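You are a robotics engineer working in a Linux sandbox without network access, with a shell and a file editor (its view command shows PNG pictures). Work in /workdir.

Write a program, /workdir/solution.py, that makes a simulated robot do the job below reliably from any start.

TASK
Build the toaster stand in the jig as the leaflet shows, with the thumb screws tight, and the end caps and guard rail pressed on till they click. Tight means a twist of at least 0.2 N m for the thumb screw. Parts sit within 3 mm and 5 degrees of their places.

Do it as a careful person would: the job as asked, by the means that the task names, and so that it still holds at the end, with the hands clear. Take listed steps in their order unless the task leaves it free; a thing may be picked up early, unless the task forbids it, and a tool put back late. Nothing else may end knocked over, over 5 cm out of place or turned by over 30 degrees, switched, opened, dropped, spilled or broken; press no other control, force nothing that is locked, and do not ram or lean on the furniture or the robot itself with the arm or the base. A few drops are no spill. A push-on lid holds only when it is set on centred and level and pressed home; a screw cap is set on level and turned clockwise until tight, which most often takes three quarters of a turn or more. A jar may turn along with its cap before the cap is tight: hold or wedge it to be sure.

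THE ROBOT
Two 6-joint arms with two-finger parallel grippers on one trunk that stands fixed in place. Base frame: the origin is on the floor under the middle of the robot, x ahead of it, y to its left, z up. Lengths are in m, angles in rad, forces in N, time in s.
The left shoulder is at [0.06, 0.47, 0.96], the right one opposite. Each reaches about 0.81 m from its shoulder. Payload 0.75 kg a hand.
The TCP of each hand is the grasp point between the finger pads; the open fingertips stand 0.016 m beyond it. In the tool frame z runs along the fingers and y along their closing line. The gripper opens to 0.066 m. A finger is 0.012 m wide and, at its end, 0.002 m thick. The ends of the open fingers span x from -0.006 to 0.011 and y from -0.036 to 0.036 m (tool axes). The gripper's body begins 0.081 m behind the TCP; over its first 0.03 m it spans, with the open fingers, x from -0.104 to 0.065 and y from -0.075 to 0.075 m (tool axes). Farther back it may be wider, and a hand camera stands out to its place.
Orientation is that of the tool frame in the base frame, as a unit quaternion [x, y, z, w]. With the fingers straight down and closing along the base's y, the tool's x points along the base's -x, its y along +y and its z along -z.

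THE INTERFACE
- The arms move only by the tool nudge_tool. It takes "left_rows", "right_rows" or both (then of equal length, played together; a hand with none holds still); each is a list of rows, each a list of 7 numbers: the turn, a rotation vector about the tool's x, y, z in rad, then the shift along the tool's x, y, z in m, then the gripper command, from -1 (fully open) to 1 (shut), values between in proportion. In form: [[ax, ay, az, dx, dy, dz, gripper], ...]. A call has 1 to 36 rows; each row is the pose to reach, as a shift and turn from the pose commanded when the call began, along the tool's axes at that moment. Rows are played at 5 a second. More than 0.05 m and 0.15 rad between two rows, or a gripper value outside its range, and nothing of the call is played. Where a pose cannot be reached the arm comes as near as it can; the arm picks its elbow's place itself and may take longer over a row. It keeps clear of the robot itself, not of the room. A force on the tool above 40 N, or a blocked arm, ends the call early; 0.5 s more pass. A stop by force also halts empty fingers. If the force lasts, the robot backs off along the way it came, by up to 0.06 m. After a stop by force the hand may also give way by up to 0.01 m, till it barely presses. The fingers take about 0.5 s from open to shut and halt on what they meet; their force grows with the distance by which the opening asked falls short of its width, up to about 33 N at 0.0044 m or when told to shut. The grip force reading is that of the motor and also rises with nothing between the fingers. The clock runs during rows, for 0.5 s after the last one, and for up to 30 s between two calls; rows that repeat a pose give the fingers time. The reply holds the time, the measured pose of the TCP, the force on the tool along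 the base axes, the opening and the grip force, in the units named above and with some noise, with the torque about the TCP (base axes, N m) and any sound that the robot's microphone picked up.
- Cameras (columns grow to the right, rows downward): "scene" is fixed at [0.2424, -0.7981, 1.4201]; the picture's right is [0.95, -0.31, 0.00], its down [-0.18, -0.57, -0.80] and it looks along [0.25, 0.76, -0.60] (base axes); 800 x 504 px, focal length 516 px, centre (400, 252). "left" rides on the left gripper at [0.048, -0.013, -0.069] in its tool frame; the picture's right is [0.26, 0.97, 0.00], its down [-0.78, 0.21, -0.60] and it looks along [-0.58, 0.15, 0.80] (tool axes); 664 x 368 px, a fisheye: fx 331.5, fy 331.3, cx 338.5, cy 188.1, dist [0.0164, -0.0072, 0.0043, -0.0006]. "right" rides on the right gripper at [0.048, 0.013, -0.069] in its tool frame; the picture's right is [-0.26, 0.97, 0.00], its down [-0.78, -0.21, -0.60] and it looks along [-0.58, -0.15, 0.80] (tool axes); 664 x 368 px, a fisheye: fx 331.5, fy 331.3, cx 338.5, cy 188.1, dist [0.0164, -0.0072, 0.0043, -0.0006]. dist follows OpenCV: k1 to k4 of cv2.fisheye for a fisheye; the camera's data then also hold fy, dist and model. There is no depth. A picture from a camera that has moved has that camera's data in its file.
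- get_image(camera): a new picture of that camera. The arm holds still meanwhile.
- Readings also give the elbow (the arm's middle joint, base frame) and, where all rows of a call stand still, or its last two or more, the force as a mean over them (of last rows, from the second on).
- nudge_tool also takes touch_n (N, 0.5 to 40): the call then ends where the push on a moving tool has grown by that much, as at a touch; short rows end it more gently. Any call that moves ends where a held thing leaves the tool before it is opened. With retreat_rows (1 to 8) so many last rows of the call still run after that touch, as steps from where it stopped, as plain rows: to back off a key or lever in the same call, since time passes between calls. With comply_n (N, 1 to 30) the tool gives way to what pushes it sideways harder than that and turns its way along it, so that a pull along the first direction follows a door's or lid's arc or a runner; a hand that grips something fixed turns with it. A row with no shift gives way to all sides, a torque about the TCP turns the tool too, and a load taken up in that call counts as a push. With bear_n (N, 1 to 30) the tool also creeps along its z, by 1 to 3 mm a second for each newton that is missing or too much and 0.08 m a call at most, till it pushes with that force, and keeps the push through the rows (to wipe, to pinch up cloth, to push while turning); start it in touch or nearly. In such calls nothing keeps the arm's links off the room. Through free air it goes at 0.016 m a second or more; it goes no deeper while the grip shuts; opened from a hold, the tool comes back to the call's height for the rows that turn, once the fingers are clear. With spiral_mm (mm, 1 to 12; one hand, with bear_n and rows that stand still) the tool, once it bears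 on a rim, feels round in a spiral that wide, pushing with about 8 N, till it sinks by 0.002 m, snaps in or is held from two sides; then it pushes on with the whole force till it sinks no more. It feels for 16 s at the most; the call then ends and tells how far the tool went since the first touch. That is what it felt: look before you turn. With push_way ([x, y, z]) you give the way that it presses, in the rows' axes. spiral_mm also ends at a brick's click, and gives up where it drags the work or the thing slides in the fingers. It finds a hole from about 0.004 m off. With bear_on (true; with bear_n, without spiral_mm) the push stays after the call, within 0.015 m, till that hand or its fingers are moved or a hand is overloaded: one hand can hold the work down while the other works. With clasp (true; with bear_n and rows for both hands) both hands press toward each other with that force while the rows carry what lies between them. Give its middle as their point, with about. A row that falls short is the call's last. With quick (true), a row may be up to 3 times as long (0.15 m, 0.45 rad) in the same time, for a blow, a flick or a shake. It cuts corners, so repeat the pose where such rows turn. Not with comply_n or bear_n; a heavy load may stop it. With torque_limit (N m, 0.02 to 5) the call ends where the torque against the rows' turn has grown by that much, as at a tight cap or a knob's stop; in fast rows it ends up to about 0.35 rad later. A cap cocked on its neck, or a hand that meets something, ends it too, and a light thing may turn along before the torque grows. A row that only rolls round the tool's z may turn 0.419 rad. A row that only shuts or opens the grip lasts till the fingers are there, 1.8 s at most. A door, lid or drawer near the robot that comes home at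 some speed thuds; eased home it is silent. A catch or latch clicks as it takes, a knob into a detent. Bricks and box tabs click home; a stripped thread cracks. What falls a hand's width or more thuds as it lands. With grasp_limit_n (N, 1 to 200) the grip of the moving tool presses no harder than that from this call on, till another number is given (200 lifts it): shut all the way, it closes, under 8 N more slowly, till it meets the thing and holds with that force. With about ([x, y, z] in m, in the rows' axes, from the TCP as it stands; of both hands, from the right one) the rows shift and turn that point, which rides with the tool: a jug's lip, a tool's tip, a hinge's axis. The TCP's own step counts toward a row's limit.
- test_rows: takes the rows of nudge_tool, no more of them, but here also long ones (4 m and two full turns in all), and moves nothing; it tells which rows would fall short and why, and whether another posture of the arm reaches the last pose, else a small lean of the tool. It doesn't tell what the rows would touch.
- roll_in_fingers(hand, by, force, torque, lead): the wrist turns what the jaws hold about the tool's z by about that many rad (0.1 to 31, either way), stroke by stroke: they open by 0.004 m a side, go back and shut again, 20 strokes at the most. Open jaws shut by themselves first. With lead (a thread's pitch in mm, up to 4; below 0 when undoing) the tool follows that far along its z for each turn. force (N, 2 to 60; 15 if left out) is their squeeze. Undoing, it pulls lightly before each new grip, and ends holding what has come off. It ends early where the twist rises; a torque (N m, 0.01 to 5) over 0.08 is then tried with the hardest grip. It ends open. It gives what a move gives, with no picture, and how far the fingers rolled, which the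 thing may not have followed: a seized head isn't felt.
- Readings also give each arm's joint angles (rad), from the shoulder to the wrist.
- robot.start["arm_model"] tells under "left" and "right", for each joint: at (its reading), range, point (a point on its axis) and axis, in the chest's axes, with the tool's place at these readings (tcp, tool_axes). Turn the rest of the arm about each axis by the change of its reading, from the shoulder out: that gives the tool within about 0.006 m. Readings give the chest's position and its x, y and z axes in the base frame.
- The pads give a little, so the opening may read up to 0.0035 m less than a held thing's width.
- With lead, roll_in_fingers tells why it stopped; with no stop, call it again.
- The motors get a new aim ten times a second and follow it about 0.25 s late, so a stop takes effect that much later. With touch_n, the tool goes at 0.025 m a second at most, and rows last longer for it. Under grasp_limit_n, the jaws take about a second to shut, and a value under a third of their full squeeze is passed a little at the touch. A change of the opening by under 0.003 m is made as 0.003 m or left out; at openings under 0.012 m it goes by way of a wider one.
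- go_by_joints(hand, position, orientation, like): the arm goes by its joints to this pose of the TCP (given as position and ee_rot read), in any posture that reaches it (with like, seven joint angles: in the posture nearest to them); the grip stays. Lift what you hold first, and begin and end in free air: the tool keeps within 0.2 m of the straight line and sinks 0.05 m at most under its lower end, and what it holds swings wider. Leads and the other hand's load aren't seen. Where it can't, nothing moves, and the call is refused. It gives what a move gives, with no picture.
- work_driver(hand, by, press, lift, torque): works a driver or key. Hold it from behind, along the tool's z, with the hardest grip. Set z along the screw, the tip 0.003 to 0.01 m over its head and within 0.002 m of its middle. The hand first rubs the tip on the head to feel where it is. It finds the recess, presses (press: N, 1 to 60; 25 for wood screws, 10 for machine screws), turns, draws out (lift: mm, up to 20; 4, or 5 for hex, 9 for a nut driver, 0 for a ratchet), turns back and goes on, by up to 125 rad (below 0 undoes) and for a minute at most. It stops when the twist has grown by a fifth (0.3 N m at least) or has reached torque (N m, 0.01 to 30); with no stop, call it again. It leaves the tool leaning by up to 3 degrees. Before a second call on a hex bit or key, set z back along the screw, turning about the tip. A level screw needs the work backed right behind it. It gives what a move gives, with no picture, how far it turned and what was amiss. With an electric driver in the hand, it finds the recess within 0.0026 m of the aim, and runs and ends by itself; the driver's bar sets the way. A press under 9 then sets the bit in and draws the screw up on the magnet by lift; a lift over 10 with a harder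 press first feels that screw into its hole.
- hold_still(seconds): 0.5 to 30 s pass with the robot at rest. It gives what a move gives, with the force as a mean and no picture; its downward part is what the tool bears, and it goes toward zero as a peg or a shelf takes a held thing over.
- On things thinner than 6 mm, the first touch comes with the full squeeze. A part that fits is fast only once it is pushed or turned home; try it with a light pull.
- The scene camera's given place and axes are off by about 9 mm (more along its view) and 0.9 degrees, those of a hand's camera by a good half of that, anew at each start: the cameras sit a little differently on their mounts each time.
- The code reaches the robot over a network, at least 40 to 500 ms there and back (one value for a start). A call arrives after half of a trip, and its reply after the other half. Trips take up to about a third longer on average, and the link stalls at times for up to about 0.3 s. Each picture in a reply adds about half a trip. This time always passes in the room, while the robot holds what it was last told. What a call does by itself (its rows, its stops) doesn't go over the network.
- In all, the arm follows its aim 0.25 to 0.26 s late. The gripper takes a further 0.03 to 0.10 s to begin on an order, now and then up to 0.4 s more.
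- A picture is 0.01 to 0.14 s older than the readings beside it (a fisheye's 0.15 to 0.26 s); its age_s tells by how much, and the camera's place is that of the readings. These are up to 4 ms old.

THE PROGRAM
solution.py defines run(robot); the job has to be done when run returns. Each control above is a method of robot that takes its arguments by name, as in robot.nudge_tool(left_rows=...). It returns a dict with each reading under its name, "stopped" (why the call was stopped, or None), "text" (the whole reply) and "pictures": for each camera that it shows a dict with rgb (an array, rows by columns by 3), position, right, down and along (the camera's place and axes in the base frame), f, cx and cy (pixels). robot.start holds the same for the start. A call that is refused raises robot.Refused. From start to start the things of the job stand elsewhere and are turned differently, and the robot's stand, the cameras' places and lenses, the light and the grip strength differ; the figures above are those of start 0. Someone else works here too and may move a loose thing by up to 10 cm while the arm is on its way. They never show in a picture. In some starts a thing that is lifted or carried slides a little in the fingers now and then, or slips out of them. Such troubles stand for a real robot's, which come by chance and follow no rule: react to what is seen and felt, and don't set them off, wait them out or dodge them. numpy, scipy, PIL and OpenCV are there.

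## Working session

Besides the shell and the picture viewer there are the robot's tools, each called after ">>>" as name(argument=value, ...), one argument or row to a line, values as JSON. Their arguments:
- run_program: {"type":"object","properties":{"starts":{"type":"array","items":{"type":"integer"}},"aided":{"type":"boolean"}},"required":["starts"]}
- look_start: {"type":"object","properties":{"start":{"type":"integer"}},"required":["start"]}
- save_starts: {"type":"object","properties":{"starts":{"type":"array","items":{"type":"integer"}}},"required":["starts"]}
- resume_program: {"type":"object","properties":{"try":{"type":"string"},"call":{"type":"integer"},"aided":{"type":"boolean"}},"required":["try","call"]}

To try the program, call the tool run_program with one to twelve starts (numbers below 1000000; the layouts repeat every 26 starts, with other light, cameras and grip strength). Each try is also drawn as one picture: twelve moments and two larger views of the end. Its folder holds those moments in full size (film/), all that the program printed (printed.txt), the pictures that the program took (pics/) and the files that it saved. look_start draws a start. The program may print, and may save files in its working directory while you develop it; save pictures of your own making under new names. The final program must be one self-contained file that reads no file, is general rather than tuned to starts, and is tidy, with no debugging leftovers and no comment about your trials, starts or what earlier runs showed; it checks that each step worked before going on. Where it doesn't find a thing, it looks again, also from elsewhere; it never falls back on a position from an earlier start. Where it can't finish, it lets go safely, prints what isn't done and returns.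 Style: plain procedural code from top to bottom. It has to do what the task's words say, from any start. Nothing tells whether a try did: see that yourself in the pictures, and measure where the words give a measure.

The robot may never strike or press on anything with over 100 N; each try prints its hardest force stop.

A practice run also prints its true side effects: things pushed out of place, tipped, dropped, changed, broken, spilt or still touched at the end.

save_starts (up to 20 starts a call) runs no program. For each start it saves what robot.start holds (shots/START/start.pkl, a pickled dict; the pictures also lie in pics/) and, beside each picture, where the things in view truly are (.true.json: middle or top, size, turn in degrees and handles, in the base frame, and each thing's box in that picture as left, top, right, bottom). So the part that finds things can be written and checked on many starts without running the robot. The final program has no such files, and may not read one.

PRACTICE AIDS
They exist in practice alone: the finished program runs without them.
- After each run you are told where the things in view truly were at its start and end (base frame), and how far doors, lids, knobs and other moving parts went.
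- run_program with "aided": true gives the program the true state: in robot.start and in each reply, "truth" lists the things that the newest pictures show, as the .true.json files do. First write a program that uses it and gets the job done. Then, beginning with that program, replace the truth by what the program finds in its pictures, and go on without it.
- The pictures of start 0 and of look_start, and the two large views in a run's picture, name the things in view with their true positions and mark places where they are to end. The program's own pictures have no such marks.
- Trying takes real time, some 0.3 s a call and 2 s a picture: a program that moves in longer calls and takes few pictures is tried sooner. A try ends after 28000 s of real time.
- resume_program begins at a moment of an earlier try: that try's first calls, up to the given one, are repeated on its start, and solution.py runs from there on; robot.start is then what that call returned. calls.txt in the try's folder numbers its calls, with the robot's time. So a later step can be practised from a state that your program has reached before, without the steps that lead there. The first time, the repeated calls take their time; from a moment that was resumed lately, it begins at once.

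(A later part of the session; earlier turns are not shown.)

```bash
cd /workdir; cat src/a_base.py src/b_forms.py
```

```text
import itertools
import os

os.environ.setdefault("OPENBLAS_NUM_THREADS", "1")

from types import SimpleNamespace as Record

import cv2
import numpy as np
from scipy.spatial.distance import cdist
from scipy.spatial.transform import Rotation

cv2.setNumThreads(1)

MM = 0.001
DEG = np.pi / 180
HANDS = ("left", "right")
X, Y, Z = np.eye(3)
RANDOM = np.random.default_rng(0)
def trace(*a): pass  #D
def mark_point(*a): pass  #D


# ---------------------------------------------------------------- poses

def unit(v):
    v = np.asarray(v, float)
    return v / np.maximum(np.linalg.norm(v, axis=-1, keepdims=True), 1e-12)


def norm(v):
    return float(np.linalg.norm(v))


def skew(v):
    return np.array([[0, -v[2], v[1]], [v[2], 0, -v[0]], [-v[1], v[0], 0.0]])


def turn(rotvec):
    return cv2.Rodrigues(np.asarray(rotvec, float))[0]


def rotvec_of(R):
    return Rotation.from_matrix(R).as_rotvec()


def pose(p=(0, 0, 0), R=None):
    T = np.eye(4)
    T[:3, 3] = p
    if R is not None:
        T[:3, :3] = R
    return T


def inverse(T):
    return np.linalg.inv(T)


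def carry(T, points):
    return np.asarray(points, float) @ T[:3, :3].T + T[:3, 3]


def shifted(T, shift):
    return pose(T[:3, 3] + shift, T[:3, :3])


def turned(T, rotvec, about=None):
    """T turned in the base frame about a point, by default its own origin."""
    about = T[:3, 3] if about is None else np.asarray(about)
    R = turn(rotvec)
    return pose(about + R @ (T[:3, 3] - about), R @ T[:3, :3])


def moved(T, step):
    """T after a step: a turn about its origin and a shift, in the base frame."""
    return pose(T[:3, 3] + step[3:], turn(step[:3]) @ T[:3, :3])


def step_between(A, B):
    return np.concatenate([rotvec_of(B[:3, :3] @ A[:3, :3].T), B[:3, 3] - A[:3, 3]])


def step_at(source, target):
    """Matrix that restates a small step about one point as a step about another."""
    M = np.eye(6)
    M[3:, :3] = -skew(np.asarray(target) - source)
    return M


def both(R):
    M = np.zeros((6, 6))
    M[:3, :3] = M[3:, 3:] = R
    return M


def yaw_of(T):
    return float(np.arctan2(T[1, 0], T[0, 0]))


def axes_from(z, y):
    """Axes with this z, and with y as near to the given one as it can be."""
    z = unit(z)
    x = unit(np.cross(y, z))
    return np.column_stack([x, np.cross(z, x), z])


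def any_axes(z):
    return axes_from(z, Y if abs(unit(z)[1]) < 0.9 else X)


# ---------------------------------------------------------------- shapes (sizes in mm)

def loft(bottom, top, tone):
    """Convex piece between two outlines with the same number of corners."""
    n = len(bottom)
    corners = np.vstack([bottom, top]).astype(float) * MM
    faces = [list(range(n)), list(range(n, 2 * n))]
    faces += [[i, (i + 1) % n, n + (i + 1) % n, n + i] for i in range(n)]
    middle = corners.mean(0)
    planes = []
    for face in faces:
        c = corners[face] - corners[face].mean(0)
        normal = unit(np.cross(c, np.roll(c, -1, 0)).sum(0))
        normal *= np.sign(normal @ (corners[face].mean(0) - middle))
        planes.append([*normal, (corners[face] @ normal).mean()])
    planes = np.array(planes)
    edges = []
    for i in range(n):
        j = (i + 1) % n
        edges += [(i, j, 0, 2 + i), (n + i, n + j, 1, 2 + i), (i, n + i, 2 + (i - 1) % n, 2 + i)]
    lines = [(corners[a], corners[b], planes[f, :3], planes[g, :3]) for a, b, f, g in edges]
    return Record(corners=corners, planes=planes, lines=lines, tone=tone, rounding=0.0, smooth=False)


def oblong(x, y, half_x, half_y, z):
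    return [(x + a * half_x, y + b * half_y, z) for a, b in ((-1, -1), (1, -1), (1, 1), (-1, 1))]


def box(x, y, half_x, half_y, low, high, tone):
    return loft(oblong(x, y, half_x, half_y, low), oblong(x, y, half_x, half_y, high), tone)


def circle(centre, radius, axis=Z, n=20):
    a = np.arange(n) * 2 * np.pi / n
    return np.asarray(centre) + radius * np.column_stack([np.cos(a), np.sin(a), 0 * a]) @ any_axes(axis).T


def rod(a, b, radius, tone, end_radius=None, n=20):
    axis = np.subtract(b, a)
    piece = loft(circle(a, radius, axis, n), circle(b, end_radius or radius, axis, n), tone)
    piece.rounding, piece.smooth = radius * MM if norm(axis[:2]) == 0 else 0.0, tone != "brass"
    return piece


def mark(outline, normal=Z, closed=True):
    """Outline drawn on a face, such as the rim of a hole."""
    c = np.asarray(outline, float) * MM
    lines = [(a, b, normal, normal) for a, b in zip(c, np.roll(c, -1, 0) if closed else c[1:])]
    return Record(corners=c, planes=None, lines=lines, tone="mark", smooth=False)


TONES = ("mark", "dark", "orange", "teal", "brass", "white", "steel", "wood", "plain")
TONE_WEIGHTS = np.array([0, 0.7, 4, 2, 1, 0.5, 0, 0.7, 0])


def scattered(points, count):
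    """Some of the points, as far from each other as can be."""
    chosen, gaps = [], np.linalg.norm(points - points.mean(0), axis=1)
    for _ in range(count):
        chosen.append(points[gaps.argmax()])
        gaps = np.minimum(gaps if len(chosen) > 1 else 9, np.linalg.norm(points - chosen[-1], axis=1))
    return np.array(chosen, np.float32)


def shape(pieces, pitch=1.0):
    """Points along the edges of the pieces, and the planes that bound them."""
    solids = [p for p in pieces if p.planes is not None]
    rows = []
    for piece in pieces:
        own = []
        for a, b, left, right in piece.lines if piece.tone != "plain" else []:
            n = max(1, int(norm(b - a) / (pitch * MM) + 0.4))
            at = a + (np.arange(n)[:, None] + 0.5) / n * (b - a)
            rest = [*unit(b - a), *left, *right, norm(b - a) / n, TONES.index(piece.tone),
                    piece.smooth or 0.8 < left @ right < 0.999]
            own.append(np.hstack([at, np.tile(rest, (n, 1))]))
        if own:
            own = np.vstack(own)
            for other in solids:
                if other is not piece and piece.planes is not None:
                    inside = (own[:, :3] @ other.planes[:, :3].T < other.planes[:, 3] - 0.02 * MM).all(1)
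                    own = own[~inside]
            rows.append(own)
    rows = np.vstack(rows) if rows else np.zeros((0, 15))
    planes = np.zeros((len(solids), 12, 4))
    for i, piece in enumerate(solids):
        sides = len(piece.planes) - 2
        kept = [0, 1] + [2 + k * sides // 10 for k in range(10)]
        planes[i] = piece.planes[kept]
    middles = np.array([p.corners.mean(0) for p in solids])
    radii = np.array([np.linalg.norm(p.corners - m, axis=1).max() for p, m in zip(solids, middles)])
    corners = np.vstack([p.corners for p in pieces])
    boxes = np.array([[*(p.corners.min(0) + p.corners.max(0)) / 2, *np.ptp(p.corners, axis=0) / 2, p.rounding] for p in solids])
    centre = np.average(boxes[:, :3], 0, boxes[:, 3:6].prod(1)) if solids else None
    return Record(points=rows[:, :3], tangents=rows[:, 3:6], left=rows[:, 6:9], right=rows[:, 9:12],
                  pitch=rows[:, 12], tone=rows[:, 13].astype(int), smooth=rows[:, 14] > 0,
                  rank=(np.arange(len(rows)) * 0.618034) % 1, planes=planes, middles=middles, radii=radii, centre=centre,
                  corners=corners, boxes=boxes.astype(np.float32), low=corners.min(0), high=corners.max(0),
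                  balls=np.pad(scattered(rows[:, :3], 100), ((0, 0), (0, 1))) if len(rows) else None)


def placed_planes(form, T):
    normals = form.planes[..., :3] @ T[:3, :3].T
    return np.concatenate([normals, form.planes[..., 3:] + (normals @ T[:3, 3])[..., None]], -1)


def gather(placed):
    """The convex pieces of several placed shapes in one record."""
    if not placed:
        return Record(planes=np.zeros((0, 12, 4)), middles=np.zeros((0, 3)), radii=np.zeros(0))
    return Record(planes=np.concatenate([placed_planes(f, T) for f, T in placed]),
                  middles=np.vstack([carry(T, f.middles) for f, T in placed]),
                  radii=np.concatenate([f.radii for f, _ in placed]))


def crossings(eye, rays, length, pieces, margin):
    """How far each ray goes before it enters a piece, grown by the margin; its length if it enters none."""
    to = pieces.middles - eye
    along = rays @ to.T
    reach = pieces.radii + max(margin, 0) * 3
    near = ((to ** 2).sum(1) - along ** 2 < reach ** 2) & (along - reach < length[:, None]) & (along > -reach)
    i, k = np.nonzero(near)
    room = (pieces.planes[..., 3] + margin - pieces.planes[..., :3] @ eye)[k]
    rate = np.einsum("nfc,nc->nf", pieces.planes[k, :, :3], rays[i])
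    at = room / np.where(np.abs(rate) < 1e-9, 1e-9, rate)
    enter = np.where(rate <= -1e-9, at, 0).max(1)
    leave = np.where(rate > -1e-9, at, 9).min(1)
    out = length.copy()
    np.minimum.at(out, i[enter < leave], enter[enter < leave])
    return out


def hidden(eye, points, pieces, margin):
    """Which points lie behind a piece, grown by the margin, as seen from the eye."""
    length = np.linalg.norm(points - eye, axis=1)
    return crossings(eye, unit(points - eye), length, pieces, margin) < length - 0.5 * MM - 2 * max(margin, 0)


# ---------------------------------------------------------------- the things (sizes in mm, z up)

TABLE = 0.74
SIDES = (-1, 1)
POST_X, FRAME_Y = 102.5, 140
BRACE_X = (60, 0, -60)
SCREW_X = 45
BUSH_X, BUSH_Y = 77, 100
POCKET_X, POCKET_PITCH = -98.3, 50


def wire(path, radius, tone="steel"):
    return [rod(a, b, radius, tone) for a, b in zip(path, path[1:])]


def jig_pieces():
    pieces = [box(0, 0, 125, 170, 0, 12, "steel")]
    for x in SIDES:
        for y in SIDES:
            pieces += [box(x * POST_X, y * FRAME_Y, 14, 14, 12, 48, "orange"),
                       mark(oblong(x * POST_X, y * FRAME_Y, 10.2, 10.2, 48))]
    return pieces


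def frame_pieces():
    """The posts stand on z = 0 and the tabs point along y."""
    pieces = [box(x * POST_X, 0, 7.5, 7.5, 0, 205, "dark") for x in SIDES]
    pieces += [box(0, 0, 96, 7.47, low, low + 15, "dark") for low in (46, 155)]
    for x in BRACE_X:
        pieces += [box(x, 16.7, 8, 9.3, 46, 49, "dark"), rod((x, 20, 49), (x, 20, 62), 3, "steel"),
                   rod((x, 20, 62), (x, 20, 67), 3, "steel", 1)]
    pieces += [rod((0, 0, 170), (0, 0, 177), 4, "steel"), rod((0, 0, 177), (0, 0, 182), 4, "steel", 1.3)]
    return pieces + [mark(circle((x * SCREW_X, 0, 170), 3.3)) for x in SIDES]


def brace_pieces():
    return [box(0, 0, 129, 7.5, -7.5, 7.5, "dark")] + [mark(circle((x * 120, 0, 7.5), 3.5)) for x in SIDES]


def shelf_pieces():
    """The pockets are on the side of -x."""
    pieces = [box(0, 0, 91.9, 167.9, 0.1, 4, "dark")]
    for side in SIDES:
        pieces += [box(side * 91, 0, 1, 168, 0, 18, "dark"), box(0, side * 167, 91.97, 1, 0, 18, "dark"),
                   rod((BUSH_X, side * BUSH_Y, 4), (BUSH_X, side * BUSH_Y, 17), 5.7, "steel")]
        pieces += [mark(circle((x * SCREW_X, side * FRAME_Y, 4), 3.8 if x else 4.4)) for x in (-1, 0, 1)]
    for k in range(-2, 3):
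        pieces += [box(POCKET_X, k * POCKET_PITCH, 6.3, 8.5, 4, 18, "steel"),
                   mark(oblong(POCKET_X, k * POCKET_PITCH, 4.4, 6.6, 18))]
    return pieces


def screw_pieces():
    """The collar's underside is at z = 0."""
    return [rod((0, 0, 15), (0, 0, 27), 12.6, "brass"), rod((0, 0, 0), (0, 0, 15), 7, "steel"),
            rod((0, 0, -12), (0, 0, 0), 3, "steel")]


def rail_pieces():
    bend = [(88 + 12 * np.cos(a), 0, 49 + 12 * np.sin(a)) for a in np.linspace(0, np.pi / 2, 4)]
    half = [(100, 0, 0)] + bend
    return wire(half + [(-x, y, z) for x, y, z in half[::-1]], 3)


def hook_pieces():
    """The tab hangs from the origin; the wire is on the side of -x."""
    bend = [(-21 + 10 * np.cos(a), 0, -32 - 10 * np.sin(a)) for a in np.linspace(0, np.pi, 7)]
    return [box(-5, 0, 9.6, 6.9, 0, 13, "white"), box(0, 0, 2.7, 5.1, -16.5, 0, "white"),
            *wire([(-11, 0, 0), *bend, (-31, 0, -24)], 1.5)]


def frame_tray_pieces():
    pieces = [box(0, 30.5, 150, 134.5, 0, 8.3, "wood")]
    for x in SIDES:
        pieces += [box(x * POST_X, y, 14, 14, 8.3, 28, "wood") for y in (-9, -74)]
        pieces.append(box(x * 80, 98, 4, 55, 8.3, 16.5, "wood"))
    return pieces


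def shelf_tray_pieces():
    bushes = [rod((x * BUSH_Y, 143, 8.3), (x * BUSH_Y, 143, 29), 8, "wood") for x in SIDES]
    return [box(0, 28, 175, 135, 0, 8.3, "wood")] + bushes


def small_tray_pieces():
    pieces = [box(32, 0, 55, 175, 0, 8.3, "wood"), box(81.5, 0, 4, 125, 8.3, 58.5, "wood")]
    pieces += [box(71.2, k * POCKET_PITCH, 6.3, 8.5, 44.5, 58.5, "wood") for k in range(-2, 3)]
    return pieces + [rod((0, 153 - 46.3 * k, 8.3), (0, 153 - 46.3 * k, 22.7), 10, "wood") for k in range(4)]


def finger_pieces(side):
    """One finger in the tool's axes, with its tip at y = 0."""
    sections = [(16, -0.3, 9.4, 0, 2.1), (-37, -18.6, 19.8, 5.3, 24), (-41, -20, 26, 5.7, 26),
                (-50, -23, 29.5, 6, 28), (-81, -25, 24, 6, 34)]
    rings = [oblong((a + b) / 2, side * (c + d) / 2, (b - a) / 2, (d - c) / 2, z) for z, a, b, c, d in sections]
    return [loft(a, b, "plain") for a, b in zip(rings, rings[1:])]


def finger_lines(side):
    """The edges of a finger that its own camera sees."""
    lines = [((9.7, 3, 13.4), (18.2, 20.6, -28)), ((8, 0.1, 16), (1.2, 0, 16)), ((-0.9, 0.2, 14.2), (-19.3, 5.1, -39)),
             ((4.1, 2.2, -5.6), (10.6, 5.4, -38.2)), ((1.8, 2.2, -5.9), (-8.9, 5.1, -36.3))]
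    return [mark(np.multiply(line, (1, side, 1)), unit(X - Z), closed=False) for line in lines]


def hand_pieces():
    return [box(0, 0, 30, 75, -108, -81, "plain"), box(0, 0, 28, 32, -215, -108, "plain"),
            box(-80, 0, 24, 22, -132, -86, "plain"), box(-45, 0, 20, 22, -135, -105, "plain")]


FORMS = {
    "jig": shape(jig_pieces(), 1.5),
    "frame": shape(frame_pieces(), 1.5),
    "brace": shape(brace_pieces(), 1.5),
    "shelf": shape(shelf_pieces(), 1.5),
    "screw": shape(screw_pieces(), 0.8),
    "cap": shape([box(0, 0, 10.9, 10.9, 0, 18, "teal"), mark(oblong(0, 0, 8, 8, 0), -Z)], 0.8),
    "rail": shape(rail_pieces(), 1.5),
    "hook": shape(hook_pieces(), 0.8),
    "frame tray": shape(frame_tray_pieces(), 2),
    "shelf tray": shape(shelf_tray_pieces(), 2),
    "small tray": shape(small_tray_pieces(), 2),
    "hand": shape(hand_pieces()),
    "link": shape([box(0, 0, 32, 32, -10, 300, "plain")]),
}
FINGER_HULLS = {side: shape(finger_pieces(side)) for side in SIDES}
FINGER_LINES = {side: shape(finger_lines(side), 0.5) for side in SIDES}
```

```bash
cd /workdir; cat src/c_vision.py src/d_arms.py
```

```text
# ---------------------------------------------------------------- pictures

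MAPS, NUMBERS = {}, itertools.count()


def project(view, local):
    """Pixels of points given in the camera's frame."""
    if view.dist is None:
        flat = local[..., :2] / np.maximum(local[..., 2:], 1e-3)
    else:
        r = np.sqrt(local[..., :1] ** 2 + local[..., 1:2] ** 2) + 1e-9
        angle = np.arctan2(r, local[..., 2:])
        a2 = np.minimum(angle, 1.4) ** 2
        k = view.dist.tolist()
        flat = local[..., :2] * (angle / r * (1 + a2 * (k[0] + a2 * (k[1] + a2 * (k[2] + a2 * k[3])))))
    return flat * view.focal.astype(flat.dtype) + view.centre.astype(flat.dtype)


def pixels_of(view, points):
    return project(view, (np.asarray(points) - view.pose[:3, 3]) @ view.pose[:3, :3])


def rays_of(view, pixels):
    flat = (np.atleast_2d(pixels).astype(float) - view.centre) / view.focal
    if view.dist is None:
        local = unit(np.column_stack([flat, np.ones(len(flat))]))
    else:
        r = np.maximum(np.linalg.norm(flat, axis=1), 1e-9)
        angle, k = r.copy(), view.dist
        for _ in range(4):
            a2 = angle ** 2
            angle = r / (1 + a2 * (k[0] + a2 * (k[1] + a2 * (k[2] + a2 * k[3]))))
        local = np.column_stack([flat * (np.sin(angle) / r)[:, None], np.cos(angle)])
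    return local @ view.pose[:3, :3].T


def in_picture(view, pixels, border=3):
    h, w = view.rgb.shape[:2]
    inside = (pixels > border).all(-1) & (pixels[..., 0] < w - 1 - border) & (pixels[..., 1] < h - 1 - border)
    if view.dist is not None:
        inside &= np.linalg.norm((pixels - view.centre) / view.focal, axis=-1) < 1.06
    return inside


def read_at(image, pixels):
    shape_in = pixels.shape[:-1]
    flat = pixels.reshape(-1, 2).astype(np.float32)
    count = len(flat)
    flat = np.vstack([flat, np.zeros((-count % 512 + 512, 2), np.float32)]).reshape(-1, 512, 2)
    out = cv2.remap(image, flat, None, cv2.INTER_LINEAR, borderMode=cv2.BORDER_REPLICATE)
    return out.reshape(-1, *image.shape[2:])[:count].reshape(*shape_in, *image.shape[2:])


def make_view(camera, picture):
    fisheye = picture.get("model") == "fisheye"
    view = Record(camera=camera, rgb=np.asarray(picture["rgb"]), number=next(NUMBERS),
                  focal=np.array([picture["f"], picture.get("fy", picture["f"])], float),
                  centre=np.array([picture["cx"], picture["cy"]], float),
                  dist=np.array(picture["dist"], float) if fisheye else None,
                  pose=pose(picture["position"], axes_from(picture["along"], picture["down"])))
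    if not fisheye:
        view.centre -= 0.5
    return view


def kept(make):
    """Keep the latest maps that a function has made of pictures."""
    def fetch(view, *details):
        key = (make, view.number, *details)
        MAPS[key] = MAPS.pop(key) if key in MAPS else make(view, *details)
        while sum(maps.nbytes for maps in MAPS.values()) > 100e6:
            del MAPS[next(iter(MAPS))]
        return MAPS[key]
    return fetch


def packed(maps, blur=0):
    """Maps in hundredths; blurred ones need only every second pixel."""
    return np.array([np.round((m[::2, ::2] if blur > 1 else m) * 100).astype(np.int8) for m in maps])


def blurred(image, blur):
    return cv2.GaussianBlur(image.astype(np.float32), (0, 0), blur)


@kept
def image_of(view):
    return blurred(view.rgb, 0.7)


def contrast(slope, level):
    """Edge strength from 0 to 1; the same step counts for more in the dark."""
    power = (slope ** 2).mean(-1)
    return power / (power + (0.9 + 0.022 * level) ** 2)


def ramp(value, low, high):
    return np.clip((value - low) / (high - low), 0, 1)


@kept
def thin_edges(view):
    """For eight directions, the strength of the edges that run that way, in hundredths."""
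    image = image_of(view)
    gx, gy = (cv2.Sobel(image, cv2.CV_32F, a, 1 - a, scale=1 / 8) for a in (1, 0))
    xx, yy, xy = (cv2.transform(product, np.full((1, 3), 1 / 3)) for product in (gx * gx, gy * gy, gx * gy))
    angle, size = 0.5 * np.arctan2(2 * xy, xx - yy), np.sqrt(xx + yy)
    grid = np.stack(np.meshgrid(np.arange(size.shape[1]), np.arange(size.shape[0])), -1).astype(np.float32)
    way = np.stack([np.cos(angle), np.sin(angle)], -1)
    ridge = size > 0.5
    for sign in SIDES:
        ridge &= size >= cv2.remap(size, grid + sign * way, None, cv2.INTER_LINEAR)
    strength = contrast(size[ridge, None] * 0.7, image[ridge].mean(-1))
    maps = np.zeros((8, *size.shape), np.int8)
    maps[:, ridge] = packed(strength * np.cos(angle[ridge] - np.arange(8)[:, None] * np.pi / 8) ** 16)
    return maps


@kept
def edge_maps(view, blur):
    """For eight directions, how near each pixel is to an edge that runs that way; about 0 on average."""
    near = [np.minimum(blurred(thin, blur) * 0.025 * blur, 1) for thin in thin_edges(view)]
    return packed((m - 0.7 * cv2.blur(m, (int(8 * blur + 9),) * 2) for m in near), blur)


@kept
def tone_maps(view, blur):
    """For each tone, how well each pixel has it; steel has no colour and is known by its edges."""
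    if blur:
        return packed((blurred(m, blur) / 100 for m in tone_maps(view, 0)), blur)
    image = blurred(view.rgb, 1)
    level, logs = cv2.transform(image, np.full((1, 3), 1 / 3)), np.log(image + 8)
    red, yellow = logs[..., 0] - logs[..., 1], logs[..., 1] - logs[..., 2]
    few = np.stack([red, yellow, level], -1)[::5, ::5].reshape(-1, 3)
    few = few[few[:, 2] >= np.percentile(few[:, 2], 60)]
    colour = np.hypot(few[:, 0], few[:, 1])
    pale = np.median(few[colour <= max(0.2, np.percentile(colour, 20))], 0)
    red, yellow, level = red - pale[0], yellow - pale[1], level / max(pale[2], 1)
    lit, colour = ramp(level, 0.12, 0.2), np.hypot(red, yellow)
    edges = np.minimum(blurred(thin_edges(view).sum(0), 2) / 32, 1)
    maps = {"dark": ramp(level, 0.62, 0.42) * ramp(colour, 0.32, 0.2),
            "orange": ramp(red, 0.27, 0.37) * ramp(yellow, 0.15, 0.3) * lit,
            "teal": ramp(red, -0.15, -0.3) * lit,
            "brass": ramp(yellow - 1.6 * np.maximum(red, 0.05), 0.08, 0.18) * lit,
            "white": ramp(colour, 0.2, 0.1) * ramp(level, 0.45, 0.65) * np.minimum(blurred(edges, 5) * 4, 1),
            "steel": edges,
            "wood": ramp(red, 0.04, 0.1) * ramp(red, 0.34, 0.27) * ramp(yellow, 0.1, 0.18) * lit}
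    return packed(maps.get(tone, 0 * level) for tone in TONES)


def look_up(make, view, blur, layer, pixels):
    maps, pixels = make(view, blur), pixels / 2 if blur > 1 else pixels
    u = np.clip(pixels[..., 0] + 0.5, 0, maps.shape[2] - 1).astype(np.int32)
    v = np.clip(pixels[..., 1] + 0.5, 0, maps.shape[1] - 1).astype(np.int32)
    return maps.ravel()[(layer * maps.shape[1] + v) * maps.shape[2] + u] * np.float32(0.01)


def outline(view, form, T, blockers=None, fingers=None, spacing=3.0, hulls=True):
    """The visible edge points of a placed shape, with their pixels and how these move with it."""
    eye = view.pose[:3, 3]
    to = form.points - carry(inverse(T), eye)
    distance = np.linalg.norm(to, axis=1)
    left, right = (to * form.left).sum(1) / distance, (to * form.right).sum(1) / distance
    rim = left * right < 0
    keep = rim | ((left < -0.05) & (right < -0.05) & ~form.smooth)
    across = np.linalg.norm(np.cross(to, form.tangents), axis=1) / distance
    keep &= form.rank < form.pitch * across / distance * view.focal[0] / spacing
    index = np.nonzero(keep)[0]
    points = carry(T, form.points[index])
    local = (points - eye) @ view.pose[:3, :3]
    pixels = project(view, local)
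    keep = in_picture(view, pixels) & (local[:, 2] > 0.01)
    for pieces, margin in ((blockers, -0.15 * MM), (fingers, 0.8 * MM)):
        if pieces is not None and keep.any():
            keep[keep] = ~hidden(eye, points[keep], pieces, margin)
    index, points, local, pixels = index[keep], points[keep], local[keep], pixels[keep]
    slope = np.stack([project(view, local + 1e-5 * axis) - pixels for axis in view.pose[:3, :3]], -1) / 1e-5
    along = unit(np.einsum("nij,nj->ni", slope, form.tangents[index] @ T[:3, :3].T))
    normal = np.column_stack([-along[:, 1], along[:, 0]])
    outward = np.einsum("nij,nj->ni", slope, (form.left + form.right)[index] @ T[:3, :3].T)
    normal *= np.where((normal * outward).sum(1) < 0, -1, 1)[:, None]
    lever = (points - T[:3, 3])[:, None, :]
    motion = np.concatenate([np.cross(lever, slope), slope], -1)
    return Record(index=index, points=points, pixels=pixels, normal=normal, motion=motion, slope=slope,
                  rate=np.einsum("ni,nij->nj", normal, motion), rim=rim[index], tone=form.tone[index])


def find_edges(view, line, reach):
    """For each point of an outline the few strongest edges across it: their offsets and strengths."""
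    offsets = np.arange(-reach - 1, reach + 1.25, 0.5)
    along = np.column_stack([-line.normal[:, 1], line.normal[:, 0]])[:, None]
    at = line.pixels[:, None] + offsets[None, :, None] * line.normal[:, None]
    colours = sum(read_at(image_of(view), at + side * along) for side in (-1, 0, 1)) / 3
    slope = colours[:, 2:] - colours[:, :-2]
    size = np.sqrt((slope ** 2).mean(-1))
    strength = contrast(slope, colours[:, 1:-1].mean(-1))
    dark = (line.tone == TONES.index("dark")) & line.rim
    strength *= np.where(dark[:, None] & (slope.sum(-1) < 0), 0.25, 1)
    coloured = TONE_WEIGHTS[line.tone] > 1
    inside = look_up(tone_maps, view, 0, line.tone[:, None], at[:, 1:-1] - 2.5 * line.normal[:, None]) if coloured.any() else 0
    strength *= np.where(coloured[:, None], 0.15 + 0.85 * inside, 1)
    before, middle, after = size[:, :-2], size[:, 1:-1], size[:, 2:]
    strength = np.where((middle >= before) & (middle > after), strength[:, 1:-1], 0)
    place = offsets[2:-2] + 0.25 * (before - after) / np.minimum(before - 2 * middle + after, -1e-6)
    best = np.argsort(-strength, 1)[:, :4]
    line.found = np.clip(np.take_along_axis(place, best, 1), -reach - 1, reach + 1)
    line.strength = np.take_along_axis(strength, best, 1)


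def pull_of(line, shift, blur):
    """Where the edges near each point draw it, and how firmly."""
    near = line.strength * np.exp(-0.5 * ((line.found - shift[:, None]) / blur) ** 2)
    total = near.sum(1)
    return (near * line.found).sum(1) / np.maximum(total, 1e-9), total / (total + 0.25)


def map_score(view, line, pixels, blur):
    layer = np.round(np.arctan2(line.normal[:, 1], line.normal[:, 0]) / (np.pi / 8)).astype(int) % 8
    score = look_up(edge_maps, view, blur, layer, pixels) @ np.where(line.rim, 1.0, 0.6)
    weight = TONE_WEIGHTS[line.tone] * line.rim
    pixels, across, tone = pixels[:, weight > 0], (blur + 1) * line.normal[weight > 0], line.tone[weight > 0]
    inside, outside = (look_up(tone_maps, view, blur, tone, pixels + side * across) for side in SIDES)
    return score + (inside - 0.6 * outside) @ weight[weight > 0]


def search(sights, spread, count=1500):
    """The step, drawn from a spread, that lays the outlines best on their pictures' edges.

    A sight is a view, an outline and the matrix that maps the step to that outline's own step.
    """
    sights = [(view, line, line.motion @ M) for view, line, M in sights if len(line.index)]
    if not sights:
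        return np.zeros(len(spread))
    values, vectors = np.linalg.eigh(spread)
    root = vectors * np.sqrt(np.maximum(values, 0))
    moves = [(motion @ root).astype(np.float32) for _, _, motion in sights]
    every = np.concatenate(moves).reshape(-1, len(spread))
    sizes, ways = np.linalg.eigh(every.T @ every / len(every) * 2)
    sizes = np.sqrt(np.maximum(sizes, 1e-9))
    total = sum(len(line.index) for _, line, _ in sights)
    tries = np.vstack([np.zeros(len(spread)), RANDOM.normal(size=(count, len(spread))) * 1.2])
    blurs = [b for b in (8, 4, 2) if b < sizes.max() * 0.7] + [2, 1, 1]
    for blur in blurs:
        score = -0.5 * (tries ** 2).sum(1) * (0.01 * total + 0.3)
        for (view, line, _), move in zip(sights, moves):
            pixels = line.pixels.astype(np.float32) + np.tensordot(tries.astype(np.float32), move, (1, 2))
            score += map_score(view, line, pixels, blur)
        best = tries[np.argsort(-score)[:count // 40]]
        jitter = RANDOM.normal(size=(count // 2, len(spread))) * np.minimum(0.6, 0.6 * blur / sizes) @ ways.T
        tries = np.vstack([best, best[(RANDOM.random(count // 2) ** 2 * len(best)).astype(int)] + jitter])
    return root @ best[0]


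# ---------------------------------------------------------------- the arms

LOW = np.array([-3.0, -1.7, 0.42, -2.6, 0.15, -3.0])
HIGH = np.array([3.0, 1.2, 3.05, 2.6, 2.16, 3.0])
UPPER_ARM = np.array([0.0596, 0, 0.3])
FOREARM, HAND_LENGTH = 0.3, 0.2


def spin(angle, axis):
    """Turns by one or many angles about y (axis 1) or z (axis 2)."""
    R = np.zeros(np.shape(angle) + (3, 3))
    i, j = (axis + 1) % 3, (axis + 2) % 3
    R[..., axis, axis] = 1
    R[..., i, i] = R[..., j, j] = np.cos(angle)
    R[..., j, i] = np.sin(angle)
    R[..., i, j] = -np.sin(angle)
    return R


def chain(arm, q, shoulder):
    """The links of an arm for one or many sets of joint angles."""
    q = np.asarray(q)
    upper = spin(arm.sign * q[..., 0], 2) @ spin(q[..., 1], 1)
    fore = upper @ spin(q[..., 2], 1)
    bent = fore @ spin(arm.sign * q[..., 3], 2) @ spin(q[..., 4], 1)
    elbow = shoulder + upper @ UPPER_ARM
    wrist = elbow + FOREARM * fore[..., 2]
    tool = np.zeros(q.shape[:-1] + (4, 4))
    tool[..., :3, :3] = bent @ spin(arm.sign * q[..., 5], 2)
    tool[..., :3, 3] = wrist + HAND_LENGTH * bent[..., 2]
    tool[..., 3, 3] = 1
    axes = [arm.sign * Z + 0 * elbow, upper[..., 1], upper[..., 1], arm.sign * fore[..., 2], bent[..., 1],
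            arm.sign * bent[..., 2]]
    points = [shoulder + 0 * elbow] * 2 + [elbow] + [wrist] * 3
    return Record(upper=upper, fore=fore, shoulder=shoulder, elbow=elbow, wrist=wrist, tool=tool,
                  axes=np.stack(axes, -2), points=np.stack(points, -2))


def joint_rates(links):
    """How the tool turns and shifts with each joint."""
    return np.vstack([links.axes.T, np.cross(links.axes, links.tool[:3, 3] - links.points).T])


def joints_for(arm, T, shoulder):
    """Joint angles for one or many poses of the tool; a pose out of reach gets a negative elbow angle."""
    w = T[..., :3, 3] - HAND_LENGTH * T[..., :3, 2] - shoulder
    upper = norm(UPPER_ARM)
    cosine = ((w ** 2).sum(-1) - upper ** 2 - FOREARM ** 2) / (2 * upper * FOREARM)
    bend = np.arccos(np.clip(cosine, -1, 1))
    crook = np.arctan2(UPPER_ARM[0], UPPER_ARM[2])
    waist = np.arctan2(w[..., 1], w[..., 0])
    lean = np.arctan2(np.hypot(w[..., 0], w[..., 1]), w[..., 2]) - crook
    lean -= np.arctan2(FOREARM * np.sin(bend), upper + FOREARM * np.cos(bend))
    M = np.swapaxes(spin(waist, 2) @ spin(lean + bend + crook, 1), -1, -2) @ T[..., :3, :3]
    return np.stack([arm.sign * waist, lean, np.where(cosine > 1, 1 - cosine, bend + crook),
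                     arm.sign * np.arctan2(M[..., 1, 2], M[..., 0, 2]), np.arccos(np.clip(M[..., 2, 2], -1, 1)),
                     arm.sign * np.arctan2(M[..., 2, 1], -M[..., 2, 0])], -1)


def weight_torques(links, load):
    """The torques that the links' weights and a load at the fingers put on the joints."""
    along = links.tool[..., :3, 2]
    masses = [(1, 0.79, links.shoulder + 0.68 * (links.elbow - links.shoulder)),
              (2, 0.73, links.elbow + 0.63 * (links.wrist - links.elbow)),
              (4, 0.76, links.wrist + 0.09 * along), (4, load, links.tool[..., :3, 3])]
    total = 0
    for last, mass, centre in masses:
        lever = np.cross(centre[..., None, :] - links.points, -Z)
        total = total + 9.81 * mass * (lever * links.axes).sum(-1) * (np.arange(6) <= last)
    return total


# The errors of an arm: offsets of its joints, their give under weight, the shift of its shoulder,
# and a small turn and shift of the tool that fades and comes anew as the arm moves.
OFFSETS, GIVE, SHIFT, DRIFT = slice(0, 6), slice(6, 12), slice(12, 15), slice(15, 21)
DRIFT_SIZE = np.array([0.15 * DEG] * 3 + [0.7 * MM] * 3)
ERROR_SIZE = np.concatenate([np.array([1.2, 1, 1.2, 2.5, 2.5, 3]) * DEG, np.array([0, 0.1, 0.2, 0.3, 0.3, 0]) * DEG,
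                             [7 * MM] * 3, DRIFT_SIZE])


def load_of(arm):
    return arm.held.mass if arm.held else 0.0


def joint_errors(arm, q):
    return arm.errors[OFFSETS] + arm.errors[GIVE] * weight_torques(chain(arm, q, arm.shoulder), load_of(arm))


def true_shoulder(arm):
    return arm.shoulder + arm.errors[SHIFT]


def true_links(arm, q=None):
    """The links where they truly are at these readings of the joints, by default the present ones."""
    q = arm.q if q is None else q
    links = chain(arm, q + joint_errors(arm, q), true_shoulder(arm))
    links.tool[..., :3, :3] = turn(arm.errors[DRIFT][:3]) @ links.tool[..., :3, :3]
    links.tool[..., :3, 3] += arm.errors[DRIFT][3:]
    return links


def readings_for(arm, T):
    """The readings of the joints at which the tool truly has these poses."""
    T = np.array(T)
    T[..., :3, :3] = turn(-arm.errors[DRIFT][:3]) @ T[..., :3, :3]
    T[..., :3, 3] -= arm.errors[DRIFT][3:]
    q = joints_for(arm, T, true_shoulder(arm))
    return q - joint_errors(arm, q)


def leeway(q):
    """How far joint angles are from the nearest limit; negative beyond it."""
    return np.minimum(q - LOW, HIGH - q).min(-1)


def read_joints(arm, reading):
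    """The joint angles, made sharper by the finer readings of the tool's pose."""
    q = np.delete(reading[arm.name + "_joint angles"], 2).astype(float)
    links = chain(arm, q, arm.shoulder)
    tool = pose(reading[arm.name + "_position"], Rotation.from_quat(reading[arm.name + "_ee_rot"]).as_matrix())
    weight = np.array([1.0] * 3 + [7.0] * 3)
    rates = joint_rates(links) * weight[:, None]
    return q + np.linalg.solve(rates.T @ rates + np.eye(6), rates.T @ (weight * step_between(links.tool, tool)))
```

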